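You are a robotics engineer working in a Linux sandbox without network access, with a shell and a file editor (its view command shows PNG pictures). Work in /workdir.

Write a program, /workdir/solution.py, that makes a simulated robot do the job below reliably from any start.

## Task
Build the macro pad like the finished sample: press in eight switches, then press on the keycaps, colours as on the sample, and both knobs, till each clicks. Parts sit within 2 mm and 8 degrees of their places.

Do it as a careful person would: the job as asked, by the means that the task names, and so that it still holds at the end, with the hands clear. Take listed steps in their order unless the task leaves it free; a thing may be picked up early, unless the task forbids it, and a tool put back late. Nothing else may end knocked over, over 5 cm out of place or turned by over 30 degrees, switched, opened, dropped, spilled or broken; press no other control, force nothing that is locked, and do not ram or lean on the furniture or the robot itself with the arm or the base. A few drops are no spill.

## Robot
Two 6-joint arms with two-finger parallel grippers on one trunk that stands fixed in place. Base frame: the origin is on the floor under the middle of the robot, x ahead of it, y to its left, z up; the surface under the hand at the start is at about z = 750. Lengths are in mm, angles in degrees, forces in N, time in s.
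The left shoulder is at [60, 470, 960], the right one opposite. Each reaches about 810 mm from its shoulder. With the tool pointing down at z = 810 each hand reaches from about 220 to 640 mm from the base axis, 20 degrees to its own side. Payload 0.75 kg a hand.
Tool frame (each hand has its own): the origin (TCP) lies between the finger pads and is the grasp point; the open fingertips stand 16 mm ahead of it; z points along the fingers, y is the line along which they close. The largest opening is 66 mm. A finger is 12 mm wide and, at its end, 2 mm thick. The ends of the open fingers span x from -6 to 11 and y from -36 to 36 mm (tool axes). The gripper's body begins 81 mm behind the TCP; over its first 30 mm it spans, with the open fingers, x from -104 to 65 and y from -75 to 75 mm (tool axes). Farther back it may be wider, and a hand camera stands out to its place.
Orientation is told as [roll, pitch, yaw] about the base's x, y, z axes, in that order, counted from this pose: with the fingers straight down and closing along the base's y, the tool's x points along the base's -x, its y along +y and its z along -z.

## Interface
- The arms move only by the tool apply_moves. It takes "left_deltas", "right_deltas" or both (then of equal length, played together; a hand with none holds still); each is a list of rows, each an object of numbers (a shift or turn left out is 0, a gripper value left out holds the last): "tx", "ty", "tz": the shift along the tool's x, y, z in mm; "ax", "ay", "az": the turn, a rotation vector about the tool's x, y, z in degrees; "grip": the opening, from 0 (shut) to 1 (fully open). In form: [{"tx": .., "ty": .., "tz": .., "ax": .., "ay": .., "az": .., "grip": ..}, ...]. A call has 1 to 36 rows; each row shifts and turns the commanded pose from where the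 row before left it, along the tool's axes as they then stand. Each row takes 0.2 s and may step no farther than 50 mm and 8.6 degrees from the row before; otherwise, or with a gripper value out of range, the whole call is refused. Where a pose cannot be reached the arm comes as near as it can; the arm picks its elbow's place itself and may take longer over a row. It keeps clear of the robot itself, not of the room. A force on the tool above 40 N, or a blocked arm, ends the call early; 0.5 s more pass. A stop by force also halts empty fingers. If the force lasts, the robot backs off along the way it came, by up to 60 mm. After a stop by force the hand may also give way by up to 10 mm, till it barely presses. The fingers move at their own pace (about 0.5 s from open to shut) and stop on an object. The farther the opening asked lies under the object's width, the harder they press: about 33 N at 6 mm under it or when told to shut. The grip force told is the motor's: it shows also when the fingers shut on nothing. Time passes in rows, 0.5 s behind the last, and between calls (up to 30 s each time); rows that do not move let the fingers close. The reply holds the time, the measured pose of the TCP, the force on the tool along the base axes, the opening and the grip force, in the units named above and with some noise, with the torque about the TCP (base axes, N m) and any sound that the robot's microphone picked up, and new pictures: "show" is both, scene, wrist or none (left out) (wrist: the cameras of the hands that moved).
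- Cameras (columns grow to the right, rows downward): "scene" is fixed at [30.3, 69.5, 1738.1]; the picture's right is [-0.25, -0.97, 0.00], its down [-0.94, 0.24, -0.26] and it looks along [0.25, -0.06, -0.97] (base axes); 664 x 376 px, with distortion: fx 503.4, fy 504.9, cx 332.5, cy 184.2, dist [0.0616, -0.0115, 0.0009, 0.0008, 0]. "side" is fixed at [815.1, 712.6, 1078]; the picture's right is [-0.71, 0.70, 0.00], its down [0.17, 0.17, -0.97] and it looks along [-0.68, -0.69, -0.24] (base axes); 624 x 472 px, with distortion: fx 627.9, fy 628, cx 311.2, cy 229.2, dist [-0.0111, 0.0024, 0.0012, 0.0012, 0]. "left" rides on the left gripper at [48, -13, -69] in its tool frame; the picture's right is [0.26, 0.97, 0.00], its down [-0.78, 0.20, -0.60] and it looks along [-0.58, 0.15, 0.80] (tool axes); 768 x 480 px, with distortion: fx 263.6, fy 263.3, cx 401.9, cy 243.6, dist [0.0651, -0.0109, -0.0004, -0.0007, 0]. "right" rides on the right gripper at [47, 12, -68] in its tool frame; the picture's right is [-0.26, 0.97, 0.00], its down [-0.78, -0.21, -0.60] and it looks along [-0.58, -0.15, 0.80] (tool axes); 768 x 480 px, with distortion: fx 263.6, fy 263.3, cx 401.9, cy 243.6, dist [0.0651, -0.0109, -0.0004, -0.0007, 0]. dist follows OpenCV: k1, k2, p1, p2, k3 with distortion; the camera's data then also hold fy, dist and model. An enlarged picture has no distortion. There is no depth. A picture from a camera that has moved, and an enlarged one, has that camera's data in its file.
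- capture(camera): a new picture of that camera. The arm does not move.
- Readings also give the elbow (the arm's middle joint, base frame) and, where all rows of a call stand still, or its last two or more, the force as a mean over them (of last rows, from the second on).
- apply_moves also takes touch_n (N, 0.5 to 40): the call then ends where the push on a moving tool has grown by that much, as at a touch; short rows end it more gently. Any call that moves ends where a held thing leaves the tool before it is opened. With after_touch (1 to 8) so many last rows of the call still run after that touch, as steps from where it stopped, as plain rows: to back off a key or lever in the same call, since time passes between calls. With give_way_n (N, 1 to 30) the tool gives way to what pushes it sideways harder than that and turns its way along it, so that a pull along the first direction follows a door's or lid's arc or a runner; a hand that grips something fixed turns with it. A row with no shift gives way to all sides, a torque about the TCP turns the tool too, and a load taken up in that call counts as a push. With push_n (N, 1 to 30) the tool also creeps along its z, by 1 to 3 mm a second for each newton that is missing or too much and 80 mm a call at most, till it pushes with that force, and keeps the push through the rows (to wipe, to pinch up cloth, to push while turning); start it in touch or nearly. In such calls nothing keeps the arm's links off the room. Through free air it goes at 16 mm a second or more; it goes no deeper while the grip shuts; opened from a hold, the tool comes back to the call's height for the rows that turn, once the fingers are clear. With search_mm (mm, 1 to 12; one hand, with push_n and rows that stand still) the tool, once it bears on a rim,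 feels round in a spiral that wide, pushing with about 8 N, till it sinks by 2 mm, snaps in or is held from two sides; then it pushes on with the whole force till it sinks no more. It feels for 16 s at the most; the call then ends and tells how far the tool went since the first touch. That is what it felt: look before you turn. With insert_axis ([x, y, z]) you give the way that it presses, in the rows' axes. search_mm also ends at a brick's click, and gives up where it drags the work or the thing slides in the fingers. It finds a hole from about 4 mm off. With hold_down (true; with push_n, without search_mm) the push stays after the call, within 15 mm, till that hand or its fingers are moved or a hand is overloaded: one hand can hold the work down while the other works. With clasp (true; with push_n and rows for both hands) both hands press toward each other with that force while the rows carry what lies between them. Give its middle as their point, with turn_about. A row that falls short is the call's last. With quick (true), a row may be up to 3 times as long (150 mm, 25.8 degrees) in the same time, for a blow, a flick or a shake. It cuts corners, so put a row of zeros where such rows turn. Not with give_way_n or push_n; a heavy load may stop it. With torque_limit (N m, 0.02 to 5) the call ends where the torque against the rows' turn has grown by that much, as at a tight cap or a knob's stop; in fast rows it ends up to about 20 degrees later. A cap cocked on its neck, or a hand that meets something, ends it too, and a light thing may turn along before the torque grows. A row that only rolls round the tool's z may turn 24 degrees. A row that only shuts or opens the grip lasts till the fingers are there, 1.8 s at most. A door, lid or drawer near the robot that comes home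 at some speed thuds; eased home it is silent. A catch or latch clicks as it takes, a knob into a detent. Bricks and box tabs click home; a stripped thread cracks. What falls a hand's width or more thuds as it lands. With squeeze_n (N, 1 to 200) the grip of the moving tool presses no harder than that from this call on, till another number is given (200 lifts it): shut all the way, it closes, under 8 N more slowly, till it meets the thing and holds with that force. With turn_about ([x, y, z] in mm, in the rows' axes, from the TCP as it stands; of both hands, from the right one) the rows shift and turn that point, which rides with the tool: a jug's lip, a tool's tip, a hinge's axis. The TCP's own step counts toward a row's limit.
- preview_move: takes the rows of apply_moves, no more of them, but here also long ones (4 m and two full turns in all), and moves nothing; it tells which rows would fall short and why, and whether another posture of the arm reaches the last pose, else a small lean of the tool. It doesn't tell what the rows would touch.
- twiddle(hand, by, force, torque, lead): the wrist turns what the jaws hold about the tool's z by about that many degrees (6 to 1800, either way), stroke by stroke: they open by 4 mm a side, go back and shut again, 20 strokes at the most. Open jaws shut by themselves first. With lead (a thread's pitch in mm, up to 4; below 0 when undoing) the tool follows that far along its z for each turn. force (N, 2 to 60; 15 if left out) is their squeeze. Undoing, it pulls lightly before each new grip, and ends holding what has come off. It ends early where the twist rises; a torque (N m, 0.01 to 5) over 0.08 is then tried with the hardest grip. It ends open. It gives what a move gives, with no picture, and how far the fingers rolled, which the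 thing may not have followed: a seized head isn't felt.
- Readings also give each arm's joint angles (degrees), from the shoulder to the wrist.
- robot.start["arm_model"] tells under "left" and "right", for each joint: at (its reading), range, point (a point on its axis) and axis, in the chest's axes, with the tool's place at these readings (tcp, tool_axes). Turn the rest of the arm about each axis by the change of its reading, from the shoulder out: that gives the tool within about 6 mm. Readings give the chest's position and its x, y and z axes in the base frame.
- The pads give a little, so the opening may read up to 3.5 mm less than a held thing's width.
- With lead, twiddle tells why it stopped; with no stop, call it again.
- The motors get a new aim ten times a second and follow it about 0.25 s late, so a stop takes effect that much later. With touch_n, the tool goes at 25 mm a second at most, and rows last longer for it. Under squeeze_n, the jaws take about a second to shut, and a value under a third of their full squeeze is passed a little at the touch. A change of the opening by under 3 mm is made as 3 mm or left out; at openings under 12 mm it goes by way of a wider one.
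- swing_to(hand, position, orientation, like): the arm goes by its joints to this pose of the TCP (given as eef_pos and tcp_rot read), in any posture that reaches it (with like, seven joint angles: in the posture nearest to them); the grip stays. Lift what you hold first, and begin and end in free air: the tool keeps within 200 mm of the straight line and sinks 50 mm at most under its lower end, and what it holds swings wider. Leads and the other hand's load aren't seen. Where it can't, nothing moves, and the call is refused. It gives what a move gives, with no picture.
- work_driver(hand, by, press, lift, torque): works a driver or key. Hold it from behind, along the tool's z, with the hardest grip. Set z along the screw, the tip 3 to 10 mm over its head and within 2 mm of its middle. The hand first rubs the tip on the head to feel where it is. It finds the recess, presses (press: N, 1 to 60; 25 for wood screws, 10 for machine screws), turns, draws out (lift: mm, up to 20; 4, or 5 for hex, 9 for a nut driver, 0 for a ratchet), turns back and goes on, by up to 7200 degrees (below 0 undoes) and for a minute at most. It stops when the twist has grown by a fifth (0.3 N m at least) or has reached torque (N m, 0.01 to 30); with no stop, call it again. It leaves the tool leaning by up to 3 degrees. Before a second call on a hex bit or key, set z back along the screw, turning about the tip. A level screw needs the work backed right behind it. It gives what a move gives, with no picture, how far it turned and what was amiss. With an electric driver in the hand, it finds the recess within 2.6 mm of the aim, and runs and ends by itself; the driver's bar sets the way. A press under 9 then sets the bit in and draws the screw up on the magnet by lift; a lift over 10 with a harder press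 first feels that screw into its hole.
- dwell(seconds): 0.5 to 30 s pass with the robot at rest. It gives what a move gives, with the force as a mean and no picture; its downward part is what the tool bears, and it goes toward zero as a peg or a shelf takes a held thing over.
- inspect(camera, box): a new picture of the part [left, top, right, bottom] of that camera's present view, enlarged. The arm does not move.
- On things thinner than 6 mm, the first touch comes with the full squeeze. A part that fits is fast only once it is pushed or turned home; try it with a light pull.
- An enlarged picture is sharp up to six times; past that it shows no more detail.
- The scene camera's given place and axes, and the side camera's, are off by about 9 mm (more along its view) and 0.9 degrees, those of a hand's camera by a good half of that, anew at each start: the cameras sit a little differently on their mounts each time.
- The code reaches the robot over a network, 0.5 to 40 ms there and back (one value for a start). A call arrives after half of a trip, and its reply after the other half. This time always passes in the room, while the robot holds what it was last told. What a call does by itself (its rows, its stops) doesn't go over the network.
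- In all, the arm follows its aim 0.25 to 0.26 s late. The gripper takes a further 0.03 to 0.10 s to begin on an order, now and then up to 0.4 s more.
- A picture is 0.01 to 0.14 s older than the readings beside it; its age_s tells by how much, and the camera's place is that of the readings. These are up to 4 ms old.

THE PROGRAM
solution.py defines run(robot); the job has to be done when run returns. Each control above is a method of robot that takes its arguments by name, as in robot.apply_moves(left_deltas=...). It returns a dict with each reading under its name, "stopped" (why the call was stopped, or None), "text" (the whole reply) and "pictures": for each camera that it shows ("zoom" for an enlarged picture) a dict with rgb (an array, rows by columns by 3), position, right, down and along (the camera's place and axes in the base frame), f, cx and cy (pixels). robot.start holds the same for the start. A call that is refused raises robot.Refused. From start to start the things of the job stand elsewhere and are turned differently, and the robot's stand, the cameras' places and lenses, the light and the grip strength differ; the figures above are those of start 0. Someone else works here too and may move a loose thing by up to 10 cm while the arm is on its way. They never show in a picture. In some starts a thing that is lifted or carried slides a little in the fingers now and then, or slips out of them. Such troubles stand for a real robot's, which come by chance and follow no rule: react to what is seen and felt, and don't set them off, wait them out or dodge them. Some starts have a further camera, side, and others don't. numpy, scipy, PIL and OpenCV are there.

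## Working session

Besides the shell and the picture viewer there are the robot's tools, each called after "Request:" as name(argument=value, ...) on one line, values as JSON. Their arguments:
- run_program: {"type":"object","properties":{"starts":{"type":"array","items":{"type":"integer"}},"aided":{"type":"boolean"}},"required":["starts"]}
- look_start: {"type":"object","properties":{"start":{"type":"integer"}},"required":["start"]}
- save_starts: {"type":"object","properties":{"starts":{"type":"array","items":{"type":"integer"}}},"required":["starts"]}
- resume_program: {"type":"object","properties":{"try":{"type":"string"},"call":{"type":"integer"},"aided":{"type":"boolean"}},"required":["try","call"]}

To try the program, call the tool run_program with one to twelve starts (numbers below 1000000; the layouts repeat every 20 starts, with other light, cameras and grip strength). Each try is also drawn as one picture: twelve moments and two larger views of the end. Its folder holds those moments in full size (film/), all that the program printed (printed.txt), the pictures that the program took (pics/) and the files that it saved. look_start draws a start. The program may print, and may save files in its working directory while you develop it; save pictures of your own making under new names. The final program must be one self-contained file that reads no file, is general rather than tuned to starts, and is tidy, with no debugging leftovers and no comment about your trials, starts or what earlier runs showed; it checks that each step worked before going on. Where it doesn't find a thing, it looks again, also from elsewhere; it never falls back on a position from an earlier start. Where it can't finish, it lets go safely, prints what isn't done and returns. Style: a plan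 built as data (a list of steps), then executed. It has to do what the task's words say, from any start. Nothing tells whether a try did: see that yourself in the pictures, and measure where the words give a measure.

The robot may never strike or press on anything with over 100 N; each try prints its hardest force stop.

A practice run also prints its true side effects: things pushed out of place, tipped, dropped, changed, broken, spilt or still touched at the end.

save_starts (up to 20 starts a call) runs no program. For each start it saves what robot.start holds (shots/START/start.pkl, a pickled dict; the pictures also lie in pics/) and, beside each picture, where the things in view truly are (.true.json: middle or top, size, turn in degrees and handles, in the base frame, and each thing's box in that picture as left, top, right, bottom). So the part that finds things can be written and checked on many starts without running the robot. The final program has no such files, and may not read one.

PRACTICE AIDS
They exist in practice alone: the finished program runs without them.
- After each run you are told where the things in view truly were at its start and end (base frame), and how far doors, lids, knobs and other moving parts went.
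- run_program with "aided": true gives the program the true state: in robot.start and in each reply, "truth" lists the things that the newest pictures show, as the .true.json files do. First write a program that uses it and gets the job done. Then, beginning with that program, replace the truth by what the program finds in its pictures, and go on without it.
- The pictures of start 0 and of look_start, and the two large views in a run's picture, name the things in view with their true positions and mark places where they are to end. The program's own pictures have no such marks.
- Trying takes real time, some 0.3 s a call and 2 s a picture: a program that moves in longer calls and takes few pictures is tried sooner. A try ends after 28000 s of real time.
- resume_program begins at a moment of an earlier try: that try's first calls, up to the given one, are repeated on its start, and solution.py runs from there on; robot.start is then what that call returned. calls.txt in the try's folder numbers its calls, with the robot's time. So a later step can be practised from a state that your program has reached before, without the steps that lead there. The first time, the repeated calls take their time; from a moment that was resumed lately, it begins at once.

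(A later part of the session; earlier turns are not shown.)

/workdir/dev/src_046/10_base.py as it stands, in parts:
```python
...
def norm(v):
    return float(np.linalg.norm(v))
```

View /workdir/dev/o.png

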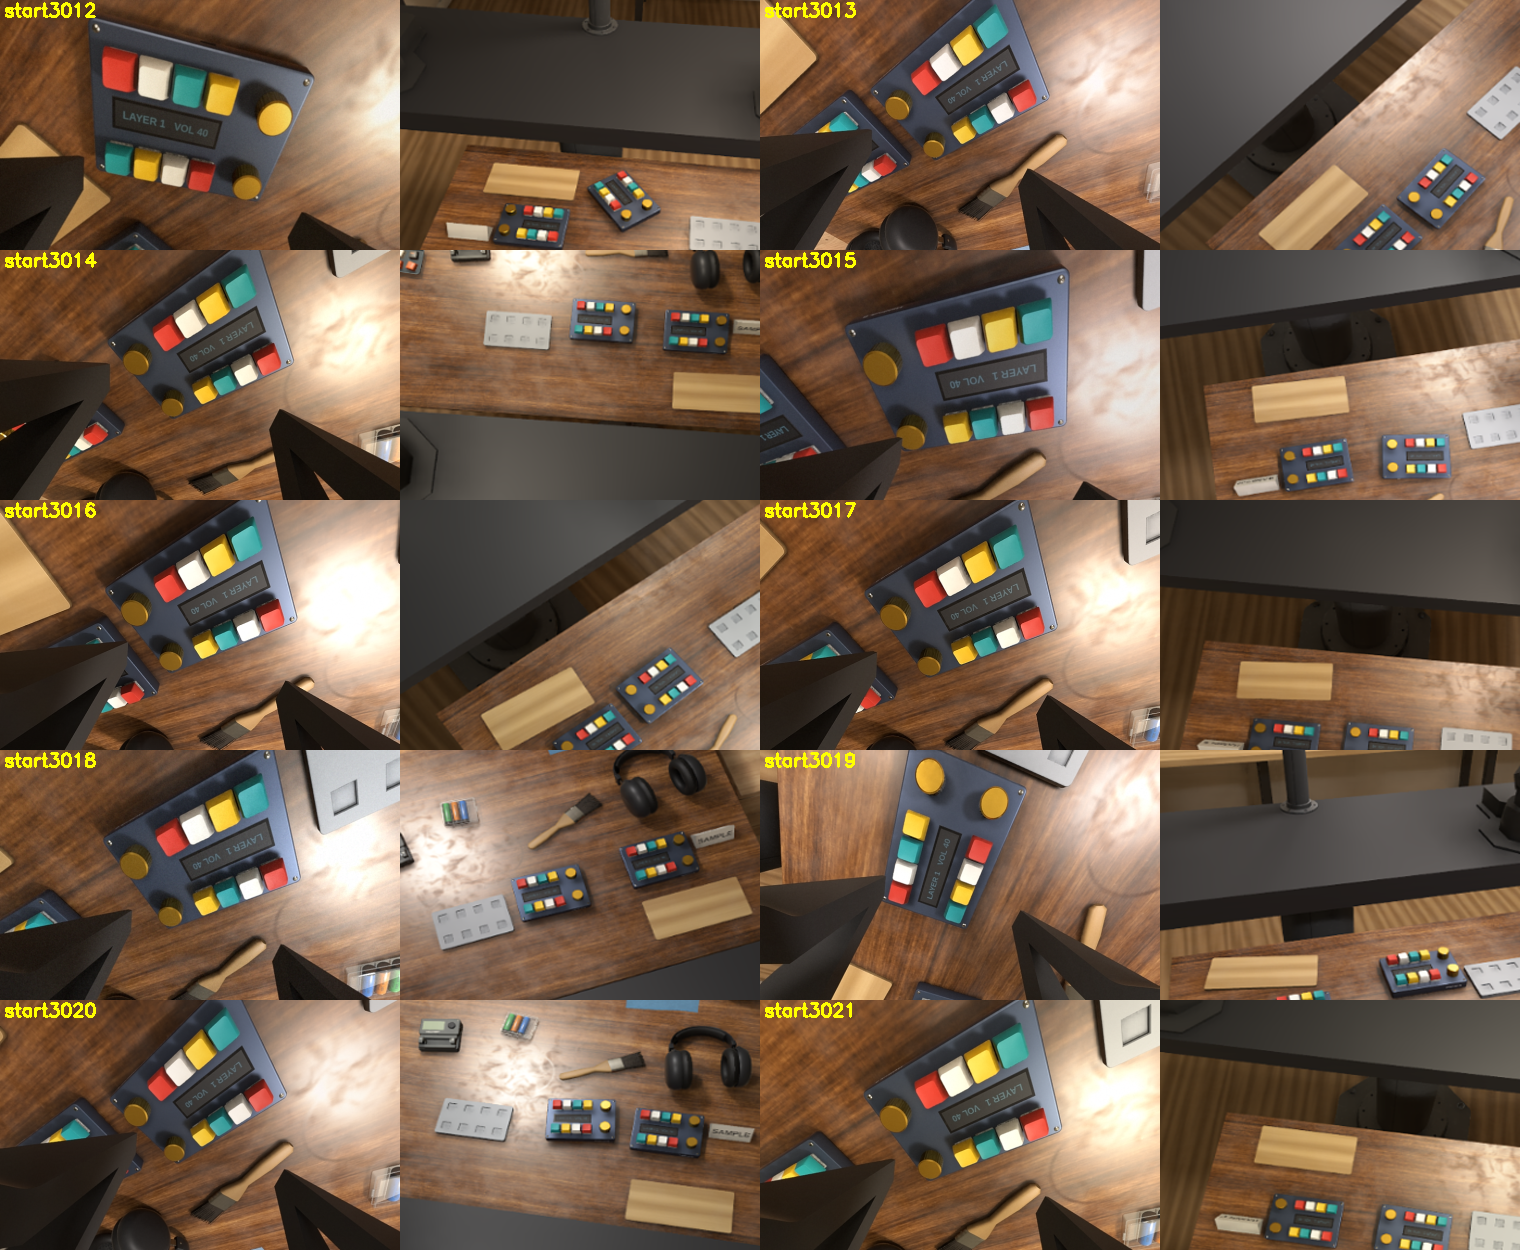

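```bash
cd /workdir; d=runs/046_start3019; find $d -maxdepth 1 | head -20; head -c 1500 $d/calls.txt; echo; echo ...; tail -n 5 $d/calls.txt | cut -c1-300; echo; for d in runs/046_start*; do echo "$d click=$(grep -ci click $d/calls.txt) thud=$(grep -ci thud $d/calls.txt) left=$(grep -ciE 'left the|slip|leaves' $d/calls.txt)"; done
```

```text
runs/046_start3019
runs/046_start3019/film
runs/046_start3019/calls.txt
runs/046_start3019/solution.py
runs/046_start3019/printed.txt
runs/046_start3019/pics
runs/046_start3019/film.png
1 0.8 s swing_to
2 3.3 s apply_moves
3 4.1 s swing_to
4 6.1 s apply_moves
5 6.1 s inspect
6 6.4 s inspect
7 6.8 s inspect
8 7.1 s inspect
9 9.0 s apply_moves
10 9.0 s inspect
11 9.3 s inspect
12 9.6 s inspect
13 10.6 s swing_to
14 12.6 s apply_moves
15 12.6 s inspect
16 14.9 s apply_moves
17 14.9 s inspect
18 17.1 s apply_moves
19 17.2 s inspect
20 19.4 s apply_moves
21 19.4 s inspect
22 22.1 s apply_moves
23 22.1 s inspect
24 22.2 s inspect
25 25.4 s apply_moves
26 28.9 s apply_moves
27 28.9 s inspect
28 29.2 s inspect
29 29.5 s inspect
30 32.0 s apply_moves
31 32.0 s inspect
32 34.1 s apply_moves
33 34.1 s inspect
34 35.0 s swing_to
35 37.0 s apply_moves
36 37.0 s inspect
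37 39.2 s apply_moves
38 39.3 s inspect
39 42.0 s apply_moves
40 42.0 s inspect
41 42.1 s inspect
42 44.5 s apply_moves
43 44.6 s inspect
44 46.7 s apply_moves
45 46.7 s inspect
46 48.8 s apply_moves
47 48.8 s inspect
48 52.7 s apply_moves
49 52.7 s inspect
50 55.0 s apply_moves
51 55.0 s inspect
52 55.1 s inspect
53 55.5 s inspect
54 55.8 s inspect
55 56.2 s inspect
56 56.5 s inspect
57 56.9 s inspect
58 58.8 s apply_moves
59 58.8 s inspect
60 58.9 s inspect
61 59.3 s inspect
62 59.6 s inspect
63 60.0 s inspect
64 62.1 s apply_moves
65 62.1 s inspect
66 62.2 s inspect
67 62.7 s inspect
68 63.9 s inspect
69 66.5 s apply_moves
70 66.5 s inspect
71 66.6 s inspect
72 67.1 s inspect
73 67.5 s inspect
74 67.9 s inspect
75 68.3 s inspect
76 69.0 s inspect
77 69.4 s inspect
78 71.7 s apply_moves
79 71.7 s inspect
...
1160 1532.0 s apply_moves
1161 1532.0 s inspect
1162 1536.1 s apply_moves
1163 1536.1 s inspect
1164 1539.2 s apply_moves

runs/046_start3012 click=0 thud=0 left=0
runs/046_start3013 click=0 thud=0 left=0
runs/046_start3014 click=0 thud=0 left=0
runs/046_start3015 click=0 thud=0 left=0
runs/046_start3016 click=0 thud=0 left=0
runs/046_start3017 click=0 thud=0 left=0
runs/046_start3018 click=0 thud=0 left=0
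runs/046_start3019 click=0 thud=0 left=0
runs/046_start3020 click=0 thud=0 left=0
runs/046_start3021 click=0 thud=0 left=0
```

```bash
cd /workdir; cat > /tmp/m.py <<'E'
import numpy as np
T={
3012:((316,117,40),[(299,67,-49),(279,121,40),(308,145,40),(294,133,-139),(328,92,40),(264,109,40),(314,80,40),(343,104,-140)],[('r',343,104,-140),('w',328,92,130),('t',294,133,-50),('y',314,80,-140),('t',299,67,40),('y',308,145,-50),('w',279,121,-140)]),
3013:((458,58,-87),[(432,44,94),(485,66,-177),(486,47,-177),(429,101,-177),(483,104,93),(431,63,-87),(484,85,-87),(430,82,4)],[('r',432,44,-176),('w',484,85,4),('t',485,66,94),('y',430,82,-86),('t',429,101,-85),('y',486,47,94),('w',431,63,95)]),
3014:((414,95,-90),[(387,102,180),(387,121,-91),(441,101,89),(387,140,90),(387,83,-90),(441,121,180),(441,140,90),(441,82,-90)],[('r',441,140,90),('w',441,121,1),('t',441,101,179),('y',387,121,90),('t',387,140,-90),('y',441,82,90),('w',387,102,-180)]),
3015:((518,142,-99),[(489,135,-99),(543,126,81),(492,153,81),(548,164,171),(551,183,-99),(495,172,81),(498,191,-99),(545,145,-98)],[('r',551,183,-8),('w',492,153,-9),('t',498,191,-8),('y',543,126,171),('t',545,145,-9),('y',495,172,-99),('w',548,164,-9)]),
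3016:((430,157,-87),[(404,143,93),(402,181,-177),(403,162,94),(455,203,-87),(456,184,-87),(401,200,3),(458,146,-88),(457,165,-87)],[('r',455,203,-87),('w',403,162,-87),('t',457,165,-177),('y',458,146,93),('t',401,200,93),('y',402,181,-176),('w',456,184,-88)]),
3017:((495,82,-90),[(468,89,-91),(468,108,0),(521,69,90),(522,126,90),(522,107,90),(467,70,0),(468,127,0),(522,88,-1)],[('r',467,70,-90),('w',522,107,0),('t',522,88,90),('y',468,108,90),('t',468,127,-90),('y',521,69,-90),('w',468,89,-89)]),
3018:((395,166,-92),[(369,193,-92),(421,153,88),(367,155,-92),(423,191,178),(370,212,-92),(422,172,-92),(368,174,177),(424,210,87)],[('r',424,210,178),('w',368,174,87),('t',422,172,88),('y',369,193,-3),('t',370,212,87),('y',421,153,179),('w',423,191,-92)]),
3019:((393,123,90),[(420,78,1),(366,78,-90),(420,136,-90),(366,116,90),(420,97,91),(420,117,0),(366,135,-90),(366,97,-90)],[('r',366,78,0),('w',366,97,-89),('t',366,116,1),('y',366,135,90),('t',420,78,-179),('y',420,97,90),('w',420,117,0)]),
3020:((407,117,-82),[(377,139,98),(431,146,8),(375,158,97),(380,120,98),(382,101,-82),(433,127,-172),(428,165,8),(436,108,98)],[('r',428,165,-171),('w',431,146,-172),('t',433,127,-82),('y',377,139,99),('t',375,158,98),('y',436,108,98),('w',380,120,-172)]),
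3021:((499,49,-92),[(527,93,88),(525,36,179),(471,38,178),(472,76,-2),(526,74,-91),(526,55,88),(473,95,-2),(472,57,178)],[('r',471,38,-93),('w',526,74,177),('t',473,95,89),('y',472,76,89),('t',526,55,178),('y',525,36,-1),('w',472,57,89)]),
}
G=np.array([(u,v) for v in (27,-27) for u in (-44.6,-25.5,-6.5,12.6)])
for s,((cx,cy,a),sw,cp) in T.items():
    c,n=np.cos(np.radians(a)),np.sin(np.radians(a))
    loc=lambda x,y:np.array([c*(x-cx)+n*(y-cy),-n*(x-cx)+c*(y-cy)])
    dd=[];aa=[];seats=[];col=['?']*8
    for x,y,t in sw:
        d=np.linalg.norm(G-loc(x,y),axis=1);dd.append(d.min());seats.append(d.argmin());aa.append(abs((t-a+45)%90-45))
    for k,x,y,t in cp:
        d=np.linalg.norm(G-loc(x,y),axis=1);dd.append(d.min());col[d.argmin()]=k;aa.append(abs((t-a+45)%90-45))
    print(s,'seats',len(set(seats)),'max off %.1f mm'%max(dd),'max turn',max(aa),''.join(col))
E
python3 /tmp/m.py
```

```text
3012 seats 8 max off 0.8 mm max turn 1 ?wtytywr
3013 seats 8 max off 0.4 mm max turn 2 ?wtytywr
3014 seats 8 max off 0.6 mm max turn 1 rwtytyw?
3015 seats 8 max off 1.3 mm max turn 1 rwtytyw?
3016 seats 8 max off 0.4 mm max turn 1 rwtytyw?
3017 seats 8 max off 1.2 mm max turn 1 ?wtytywr
3018 seats 8 max off 0.9 mm max turn 1 rwtytyw?
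3019 seats 8 max off 0.6 mm max turn 1 rwtytyw?
3020 seats 8 max off 1.1 mm max turn 1 rwtytyw?
3021 seats 8 max off 1.1 mm max turn 1 ?wtytywr
```

```bash
cd /workdir; grep -nE "click|thud|open\(|pickle|truth|start [0-9]|trial|debug|TODO|imwrite|print\(" solution.py | cut -c1-170; echo; cat runs/046_start3021/printed.txt; echo; sed -n '1,60p' solution.py
```

```text
1:"""Builds the macro pad like the sample: eight switches, then the caps and both knobs, each pressed till it clicks.
976:        self.clicks = 0
988:        """Work one of the robot's controls, and listen for a click."""
993:        self.clicks += any(line.startswith("heard") and "snap" in line for line in reply["text"].splitlines())
1470:    def clicks(self):
1471:        return sum(arm.clicks for arm in self.arms)
1716:    def is_open(self, point, floor):
1743:                      if (thorough or merit > 0.12) and self.is_open(point, floor)
1862:        self.heard = 0  # the clicks that came before the last part was brought to its seat
1863:        self.silent = []  # the seats whose parts sit flush without having clicked
1877:        """Bring a part to the seat and press it till it clicks."""
1881:        if not self.clicked:
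1883:        self.heard, self.bench.in_vain = self.bench.clicks, 0
2098:    def clicked(self):
2099:        return self.bench.clicks > self.heard
2120:        hovering, self.heard = False, self.bench.clicks
2149:        """Lower the held part and lean on it; returns whether it can be let go. A cap has to click for that."""
2161:                if self.clicked or force > 9 and height() > handling.entered:
2164:        if self.clicked:
2200:                for force in itertools.takewhile(lambda _: not self.clicked, PRESSES):
2203:            if self.clicked:
2246:            print(f"{step.title}: {trouble}")
2254:    undone = [f"hear {seat} click" for seat in job.silent] + [step.title for step in left]
2255:    print("Not done: " + "; ".join(undone) if undone else "The macro pad is built.")

press home switch 2: the switch isn't seen between the fingers
press home switch 6: something is in the left hand's way
press home cap 5: something is in the left hand's way
press home cap 7: cap 7 can't be reached with the part held like this
The macro pad is built.

"""Builds the macro pad like the sample: eight switches, then the caps and both knobs, each pressed till it clicks.

All is found by fitting the things' shapes to the hand cameras' pictures. The steps are listed in PLAN, at the end.
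"""
import contextlib
import itertools
from dataclasses import dataclass, field

import cv2
import numpy as np
from scipy.spatial import ConvexHull
from scipy.spatial.transform import Rotation


class Trouble(Exception):
    """Something didn't go as planned."""


class Lost(Trouble):
    """A thing wasn't found where it was looked for."""


class Blocked(Trouble):
    """The hand doesn't get down to where it should be free to go."""


class Unreachable(Trouble):
    """The arm can't take a pose."""


# ---------------------------------------------------------------- geometry

UP = np.array([0.0, 0.0, 1.0])
TOOL_DOWN = np.diag([-1.0, 1.0, -1.0])


def unit(v):
    v = np.asarray(v, float)
    return v / (np.linalg.norm(v, axis=-1, keepdims=True) + 1e-12)


def rot(degrees):
    """Rotation matrix of a rotation vector."""
    return cv2.Rodrigues(np.radians(np.asarray(degrees, float)))[0]


def rotvec(R):
    return Rotation.from_matrix(R[:3, :3]).as_rotvec(degrees=True)


def rot_between(a, b):
    """The smallest rotation that takes direction a to direction b."""
    axis = np.cross(a, b)
    return rot(unit(axis) * np.degrees(np.arctan2(np.linalg.norm(axis), np.dot(a, b))))


def angle(a, b):
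    return float(np.degrees(np.arccos(np.clip(unit(a) @ unit(b), -1, 1))))
```

```bash
cd /workdir; cat dev/src/80_job.py | cut -c1-130
```

```text
cat: dev/src/80_job.py: No such file or directory
```

```bash
cd /workdir; sed -n '1850,2255p' solution.py
```

```text
        return self.pose[:3, 3]

    @property
    def held(self):
        width, play = HANDLING[self.part.shape].width, 0 if self.by_sides else 6
        return width - 3.5 - play < self.arm.opening < width + 2 + play


class Job:
    def __init__(self, robot):
        self.bench = Bench(robot)
        self.load = None
        self.heard = 0  # the clicks that came before the last part was brought to its seat
        self.silent = []  # the seats whose parts sit flush without having clicked

    # ------------------------------------------------ the steps of the plan

    def calibrate(self):
        self.bench.calibrate()

    def read_sample(self):
        self.bench.colours = self.bench.read_colours(SAMPLE)

    def find_parts(self):
        self.bench.search(ALL_SEATS)

    def mount(self, seat):
        """Bring a part to the seat and press it till it clicks."""
        if seat not in self.bench.filled:
            self.pick(*self.fetch(seat))
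            self.insert(seat)
        if not self.clicked:
            self.press(seat)
        self.heard, self.bench.in_vain = self.bench.clicks, 0

    def compare(self):
        """See that the pad looks like the sample."""
        unlike = np.linalg.norm(self.bench.read_colours(CASE) - self.bench.colours, axis=1) > SAME_COLOUR
        if unlike.any():
            raise Trouble(f"caps {(np.flatnonzero(unlike) + 1).tolist()} don't look like the sample's")

    def withdraw(self):
        for arm in self.bench.arms:
            arm.park()

    def recover(self):
        self.put_back()
        self.bench.check_pads()

    def put_back(self):
        """Lift the hands clear, and put back what is held."""
        for arm in self.bench.arms:
            arm.rise()
        load = self.load
        if load and load.held:
            self.set_down(load.origin)
        elif load:
            here, back = load.arm.tool[:3, 3], gap(load.arm.tool, load.origin)[:3]
            self.bench.lose(load.part, here + min(0.5 * norm(back), 60) * unit(back))
            self.load = None

    # ------------------------------------------------ getting a part into the hand

    def fetch(self, seat):
        """Choose a part and a route to the seat. First clear the pads, and set a part upright or hand it over."""
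        bench, shape = self.bench, seat.shape
        for _ in range(8):
            bench.search([seat])
            parts = [part for part in bench.loose if bench.suits(part, seat)]
            if not parts:
                raise Lost(f"no part was found for {seat}")
            strays = [part for part in bench.loose if bench.floor(part.centre) > DESK and part.setbacks < 4]
            parts = strays or [part for part in parts if part.setbacks < 3] or parts
            ready = [part for part in parts
                     if is_plumb(part.pose) and bench.suits(part, seat) and bench.lane(part.centre) is None]
            if not ready:
                self.tip_over(min(parts, key=lambda part: part.setbacks))
                continue
            around = [(SAMPLE, bench.pads[SAMPLE]), *bench.mounted()]
            ends = ways(bench.arms, shape, seat.turns(bench.pads[CASE]), NARROW, around)
            offers = []
            for part in ready:
                starts = ways(bench.arms, shape, part.sides(), WIDE, bench.obstacles(part))
                direct = best_route(starts, ends, 2)
                detour = easiest(starts) + 2 * easiest(ends) + HANDOVER * 3 ** part.handovers
                offers.append((min(direct.strain, detour) + 5 * part.setbacks, part, direct, detour, starts))
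            total, part, direct, detour, starts = min(offers, key=lambda offer: offer[0])
            if not np.isfinite(easiest(starts)):
                self.tip_over(part)
                continue
            part.setbacks += 1
            if not np.isfinite(total):
                raise Unreachable(f"no hand can bring a part to {seat}")
            if direct.strain <= detour:
                return part, direct
            self.hand_over(part, starts, ends)
        raise Trouble(f"no part could be made ready for {seat}")

    def hand_over(self, part, starts, ends):
        """Stand a part where it can be taken with the grasp that its seat calls for."""
        bench, shape = self.bench, part.shape
        arm = bench.use(min(starts, key=lambda key: starts[key][0])[0])
        offers = []
        for worry, spot in bench.free_spots(arm, MIDDLE, bench.arms):
            for yaw in [0] if shape is KNOB else [0, 30, 60]:
                there = ways(bench.arms, shape, all_sides(shape, flat_pose(spot, yaw)), WIDE, bench.obstacles(part))
                route = best_route(starts, there)
                offers.append((worry + route.strain + best_route(there, ends, 2).strain, route))
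        total, route = min(offers, key=lambda offer: offer[0], default=(np.inf, None))
        part.handovers += 1
        if not np.isfinite(total):
            raise Unreachable(f"there is no place to hand a {shape.name} over")
        self.pick(part, route)
        self.set_down(route.end @ hold(shape, route.lean))
        part.setbacks = 0

    def tip_over(self, part):
        """Move a part to a bare place. If there is room, a fallen one is turned a quarter by the hand's lean."""
        bench, shape = self.bench, part.shape
        obstacles = bench.obstacles(part)
        tall = obstacles + [(SAMPLE, pad) for pad in bench.pads.values()]
        tipping = tipping_routes(bench.arms, shape, part.pose, tall)
        if bench.lane(part.centre) is None:
            carrying = (stray_routes(bench.arms, shape, part.pose, LEANS, obstacles)
                        or far_routes(bench.arms, shape, part.pose, obstacles))
        else:
            carrying = lane_routes(bench.arms, shape, part.pose, bench.lane(part.centre), obstacles)
        routes = tipping[:1] + carrying[:1] + tipping[1:] + carrying[1:]
        part.setbacks += 1
        if not routes:
            raise Unreachable(f"no hand can take the stray {shape.name}")
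        route = routes[min(part.setbacks, len(routes)) - 1]
        held, ends = inv(route.start @ hold(shape, route.lean)) @ part.pose, []
        near = np.clip(part.centre, MIDDLE - [0, 150, 0], MIDDLE + [60, 350, 0])
        for (worry, spot), yaw in itertools.product(bench.free_spots(bench.use(route.arm), near, [route.arm]),
                                                    range(0, 360, 30)):
            T = flat_pose(spot + 4 * UP, yaw) @ hold(shape, TIPPING.get(route.lean, route.lean))
            onward = min((way.strain for way in tipping_routes(bench.arms, shape, T @ held, tall)), default=60)
            ends.append((worry + strain(route.arm, T, HANDLING[shape].width + WIDE, tall) + onward, T))
        total, end = min(ends, key=lambda offer: offer[0], default=(np.inf, None))
        if not np.isfinite(total):
            raise Unreachable(f"there is no place to tip a {shape.name} over")
        self.pick(part, route)
        self.set_down(end)
        part.setbacks = 0

    def confirm(self, arm, part):
        """See from close by that the part is still there, and that it is what it seemed."""
        shape, before = part.shape, part.pose
        if beyond_pad(self.bench.pads[CASE], part.centre) < 0 and not self.bench.see_case(arm):
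            raise Lost("the case has been moved")
        guesses = [before, *tilted(shape, before, 18, 6)]
        if shape is KNOB:
            guesses.append(before @ pose(2 * shape.centre, rot([180, 0, 0])))
        depths = (0,) if is_plumb(before) and shape is not KNOB else (-3, 0, 3)
        view, fit = self.bench.see(arm, shape, guesses, self.bench.screens(part.centre), 7, depths)
        lettered = part.setbacks < 2 and lettering(view, fit.pose) > 0.06  # a finger's shadow may look like a stroke
        other_cap = shape is CAP and (lettered or norm(hue(view, fit.pose) - part.colour) > 0.7)
        if margin(shape, fit) < -0.08 or other_cap:
            self.bench.lose(part, part.centre)
            raise Lost(f"the {shape.name} isn't where it was seen")
        part.pose = settled(shape, fit.pose)
        self.bench.vet(part)
        if angle(before[:3, 2], fit.pose[:3, 2]) > 40 or is_plumb(before) != is_plumb(fit.pose):
            raise Trouble(f"the {shape.name} lies another way than it seemed")

    def grasp_pose(self, part, route):
        """The tool's pose for taking a part, with the fingertips clear of what it stands on."""
        T = grasp_frame(part.shape, part.pose, yaw_of(route.start), route.offset) @ hold(part.shape, route.lean)
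        lowest = apply(T, finger_points(HANDLING[part.shape].width + WIDE))[:, 2].min()
        return shifted(T, max(0.0, self.bench.floor(part.centre) + 1.5 - lowest) * UP)

    def straddle(self, part, route):
        """Lower the open fingers around a part."""
        arm, shape, tip = route.arm, part.shape, fingertip(route.lean)
        arm.go(shifted(self.grasp_pose(part, route), 12 * UP), fine=True)
        for attempt in range(5):
            _, fit = self.bench.see(arm, shape, [part.pose], self.bench.screens(part.centre))
            if margin(shape, fit) < -0.2:
                self.bench.lose(part, part.centre)
                raise Lost(f"the {shape.name} isn't seen between the fingers")
            part.pose = settled(shape, fit.pose)
            self.bench.vet(part)
            grasp = self.grasp_pose(part, route)
            miss = apply(grasp, tip) - apply(arm.tool, tip)
            if norm(miss[:2]) < 1.8 + 0.3 * attempt and abs(miss[2] - 0.2) < 1.0 + 0.2 * attempt:
                return
            if attempt:
                arm.lift(10)
            self.descend(arm, grasp, tip, 0, 1.2)
            arm.sink(tip, apply(grasp, tip)[2])
        raise Blocked(f"the fingers don't get down around the {shape.name}")

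    def pick(self, part, route):
        arm, shape = self.bench.use(route.arm), part.shape
        arm.travel(arm.posture(shifted(self.grasp_pose(part, route), 30 * UP)), HIGH, grip=HANDLING[shape].width + WIDE)
        self.confirm(arm, part)
        part.tried = route.start[:3, 1]
        self.straddle(part, route)
        if route.offset is not None or not is_plumb(part.pose) or self.bench.floor(part.centre) > DESK:
            arm.set_grip(0, squeeze_n=8)  # gently, as it may not give way to the first finger
        arm.set_grip(0, squeeze_n=SQUEEZE)
        squared = grasp_frame(shape, part.pose, yaw_of(route.start))
        held = inv(arm.tool) @ (squared if is_plumb(part.pose) else part.pose)
        load = Load(arm, part, shifted(held, [0, -apply(held, shape.centre)[1], 0]), arm.tool, route.offset is None)
        if not load.held:
            arm.set_grip(HANDLING[shape].width + WIDE)
            raise Trouble(f"the fingers didn't close on the {shape.name}'s sides")
        self.load, part.setbacks, part.tried = load, 1, UP
        self.bench.loose.remove(part)

    def see_load(self):
        """Measure how the part sits in the fingers."""
        load, shape = self.load, self.load.part.shape
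        middle = load.arm.tool @ load.pose @ pose(shape.centre)
        for turns, reach in (((0,), 2.0), ((0, -15, 15, -30, 30), 6.0)):
            guesses = [middle @ pose(0, rot([0, turn, 0])) @ pose(-shape.centre) for turn in turns]
            _, fit = self.bench.see(load.arm, shape, guesses, reach=reach, depths=(0,) if reach < 3 else (-3, 0, 3))
            if fit.score > SURE[shape] - 0.08:
                break
        if fit.score < SURE[shape] - 0.2 or not load.held:
            raise Lost(f"the {shape.name} isn't seen in the fingers")
        load.pose = inv(load.arm.tool) @ fit.pose

    def let_go(self):
        """Take the weight off the part, open the fingers a little, and rise."""
        arm = self.load.arm
        arm.send([arm.aim_for(arm.q, 0)])
        opening, self.load = arm.opening, None
        arm.set_grip(opening + NARROW)
        arm.lift(30)

    def set_down(self, T):
        """Lower the tool through the pose T until its part touches down, and let the part go."""
        load, arm, part = self.load, self.load.arm, self.load.part
        points = np.vstack([apply(load.pose, part.shape.corners), finger_points(arm.opening)])
        lowest = points[apply(T, points)[:, 2].argmin()]
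        floor = self.bench.floor(apply(T, lowest))
        T = shifted(T, (floor - apply(T, lowest)[2]) * UP)
        arm.travel(arm.posture(shifted(T, 25 * UP)), LOW)
        arm.go(shifted(T, 8 * UP), fine=True)
        arm.lower(lowest, floor - 1, 2, 4)
        self.bench.leave(part, arm.tool @ load.pose, load.by_sides and is_plumb(arm.tool @ load.pose))
        self.let_go()

    # ------------------------------------------------ getting it home

    @property
    def clicked(self):
        return self.bench.clicks > self.heard

    def seat_goal(self, seat):
        """The turn of the seat that suits the way the part is held, a little tilted if the reach demands it."""
        load, options = self.load, []
        now = load.arm.tool @ load.pose
        for square, tilt in itertools.product(seat.turns(self.bench.pads[CASE]), (0, -3, 3)):
            P = square @ pose(0, rot(tilt * load.pose[1, :3]))
            effort = strain(load.arm, P @ inv(load.pose), load.arm.opening, []) + 3 * abs(tilt)
            options.append((effort + angle(P[:3, 0], now[:3, 0]) / 40, P))
        effort, goal = min(options, key=lambda way: way[0])
        if effort > TOO_AWKWARD:
            raise Unreachable(f"{seat} can't be reached with the part held like this")
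        tips = apply(inv(self.bench.pads[CASE]) @ goal @ inv(load.pose), finger_points(load.arm.opening))
        if tips[:, 2].min() + HANDLING[seat.shape].entered < 1:
            raise Trouble("the part sits too deep in the fingers")
        return goal

    def insert(self, seat):
        """Lower the held part into its seat, and let it go only once it has gone in."""
        load, arm, rim = self.load, self.load.arm, HANDLING[seat.shape].rim
        hovering, self.heard = False, self.bench.clicks
        for nudge in NUDGES:
            if not hovering:
                arm.travel(arm.posture(shifted(self.seat_goal(seat), (rim + 30) * UP) @ inv(load.pose)), LOW)
            self.see_load()
            hovering = self.bench.see_case(arm, load.blockers)
            if hovering:
                goal = self.seat_goal(seat) @ pose([*nudge, 0])
                try:
                    self.descend(arm, goal @ inv(load.pose), load.foot, rim - 0.5, 0.55)
                except Blocked:
                    self.bench.leads.append(goal[:3, 3])
                    raise
                if self.push_in(goal):
                    self.bench.filled[seat] = load.part
                    self.let_go()
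                    return
                arm.lift(12)
        raise Trouble(f"the part doesn't go into {seat}")

    @staticmethod
    def descend(arm, T, point, height, slack):
        """Hover just over the tool's pose T, so that on lowering its point passes that high over where it is at T."""
        spot = apply(T, point) + height * UP
        drop = arm.drop(point)
        arm.go(shifted(T, height * UP - 3.5 * drop), fine=True)
        arm.line_up(point, spot, 3.5, slack * np.r_[1, np.linspace(1, 3, 11)])

    def push_in(self, goal):
        """Lower the held part and lean on it; returns whether it can be let go. A cap has to click for that."""
        load, arm, handling = self.load, self.load.arm, HANDLING[self.load.part.shape]

        def height():
            return apply(arm.tool, load.foot)[2] - goal[2, 3]

        with contextlib.suppress(Trouble):
            arm.lower(load.foot, goal[2, 3] + handling.rim - 2.5, 0, 3)
            arm.lower(load.foot, goal[2, 3] + height() - 1.5, 3)
            if load.part.shape is KNOB and height() < handling.entered:
                arm.go(shifted(goal, UP) @ inv(load.pose), pace=3)
            for force in handling.pushes:
                if self.clicked or force > 9 and height() > handling.entered:
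                    break
                arm.lower(load.foot, np.inf, force)
        if self.clicked:
            return True
        felt = apply(inv(goal) @ arm.tool, load.foot)
        self.see_load()
        seen = inv(goal) @ arm.tool @ load.pose
        highest = handling.entered - 1.5 * (abs(felt[:2]).max() > 1.3)
        return load.part.shape is not CAP and is_plumb(seen) and max(felt[2], seen[2, 3] - 1.2) < highest

    def pressing_way(self, seat, turn):
        """The arm, the tool's turn and its tip for pressing a part; if it does, as the hand is now but for a turn."""
        bench = self.bench
        top = apply(seat.pose(bench.pads[CASE]), seat.shape.height * UP)
        around, offers = [(SAMPLE, bench.pads[SAMPLE]), *bench.mounted(seat)], []
        for arm, lean, yaw in itertools.product(bench.arms, LEANS, range(-180, 180, 30)):
            R, tip = tool_turn(yaw_of(arm.tool) + 180 + turn + yaw, lean), fingertip(lean)
            effort = strain(arm, pose(top - R @ tip, R), 0, around) + abs(lean) / 20
            offers.append((effort + abs(yaw) / 60 + 3 * arm.parked, arm, R, tip))
        return min(offers, key=lambda offer: offer[0])[1:]

    def press(self, seat):
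        """Press a part that rests in its seat home with the shut fingertips."""
        bench, shape = self.bench, seat.shape
        for turn, highest in ((0, 3.8), (0, 3.0), (90, 2.2), (-90, 2.2)):
            arm, R, tip = self.pressing_way(seat, turn)
            above = pose(apply(seat.pose(bench.pads[CASE]), (shape.height + 22) * UP) - R @ tip, R)
            offset = gap(bench.use(arm).tool, above)
            if norm(offset[:3]) > 15 or norm(offset[3:]) > 10:
                arm.travel(arm.posture(above), LOW, grip=HANDLING[shape].width + NARROW)
            if not bench.see_case(arm):
                raise Lost("the case has been moved")
            self.check_seated(arm, seat, highest)
            top = apply(seat.pose(bench.pads[CASE]), shape.height * UP)
            arm.go(pose(top + 16 * UP - R @ tip, R), grip=0, squeeze_n=10)
            self.descend(arm, pose(top - R @ tip, R), tip, 3.5, 1.0)
            with contextlib.suppress(Trouble):
                arm.lower(tip, top[2] + 1, 0, 3)
                for force in itertools.takewhile(lambda _: not self.clicked, PRESSES):
                    arm.lower(tip, np.inf, force)
            arm.lift(30)
            if self.clicked:
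                return
            arm.set_grip(HANDLING[shape].width + NARROW)
        self.silent.append(seat)

    def check_seated(self, arm, seat, highest):
        """A part that doesn't rest squarely in its seat counts as a loose one again."""
        bench, shape = self.bench, seat.shape
        rest = seat.pose(bench.pads[CASE])
        beside = [(other, T) for other, T in bench.mounted() if norm(gap(T, rest)[:2]) > 1]
        guesses = [shifted(rest, 1.5 * UP), shifted(rest, 5 * UP), *tilted(shape, shifted(rest, 3 * UP), 20, 8)]
        _, fit = bench.see(arm, shape, guesses, beside, 4)
        off = apply(inv(rest), fit.pose[:3, 3])
        if fit.score < SURE[shape] - 0.1 or norm(off[:2]) > 2 or off[2] > highest or angle(fit.pose[:3, 2], UP) > 14:
            bench.leave(bench.filled.pop(seat), fit.pose, margin(shape, fit) > 0.05)
            raise Trouble(f"the part doesn't sit in {seat}")


@dataclass
class Step:
    title: str
    action: object  # a method of Job
    arguments: tuple = ()
    tries: int = 3


PLAN = [Step("calibrate the hands", Job.calibrate),
        Step("read the sample's colours", Job.read_sample),
        Step("find the parts", Job.find_parts),
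        *[Step(f"press home {seat}", Job.mount, (seat,), 10) for seat in ALL_SEATS],
        Step("compare the pad with the sample", Job.compare)]
ENDING = [Step("put down what is held", Job.put_back), Step("take the hands away", Job.withdraw)]


def carry_out(job, step):
    """Try a step until it works; returns whether it did."""
    for attempt in range(step.tries):
        try:
            if attempt:
                job.recover()
            step.action(job, *step.arguments)
            return True
        except (Trouble, ValueError, cv2.error) as trouble:  # a fit to a poor picture may fail numerically
            print(f"{step.title}: {trouble}")
    return False


def run(robot):
    job = Job(robot)
    left = list(itertools.dropwhile(lambda step: carry_out(job, step), PLAN))
    left += [step for step in ENDING if not carry_out(job, step)]
    undone = [f"hear {seat} click" for seat in job.silent] + [step.title for step in left]
    print("Not done: " + "; ".join(undone) if undone else "The macro pad is built.")
```

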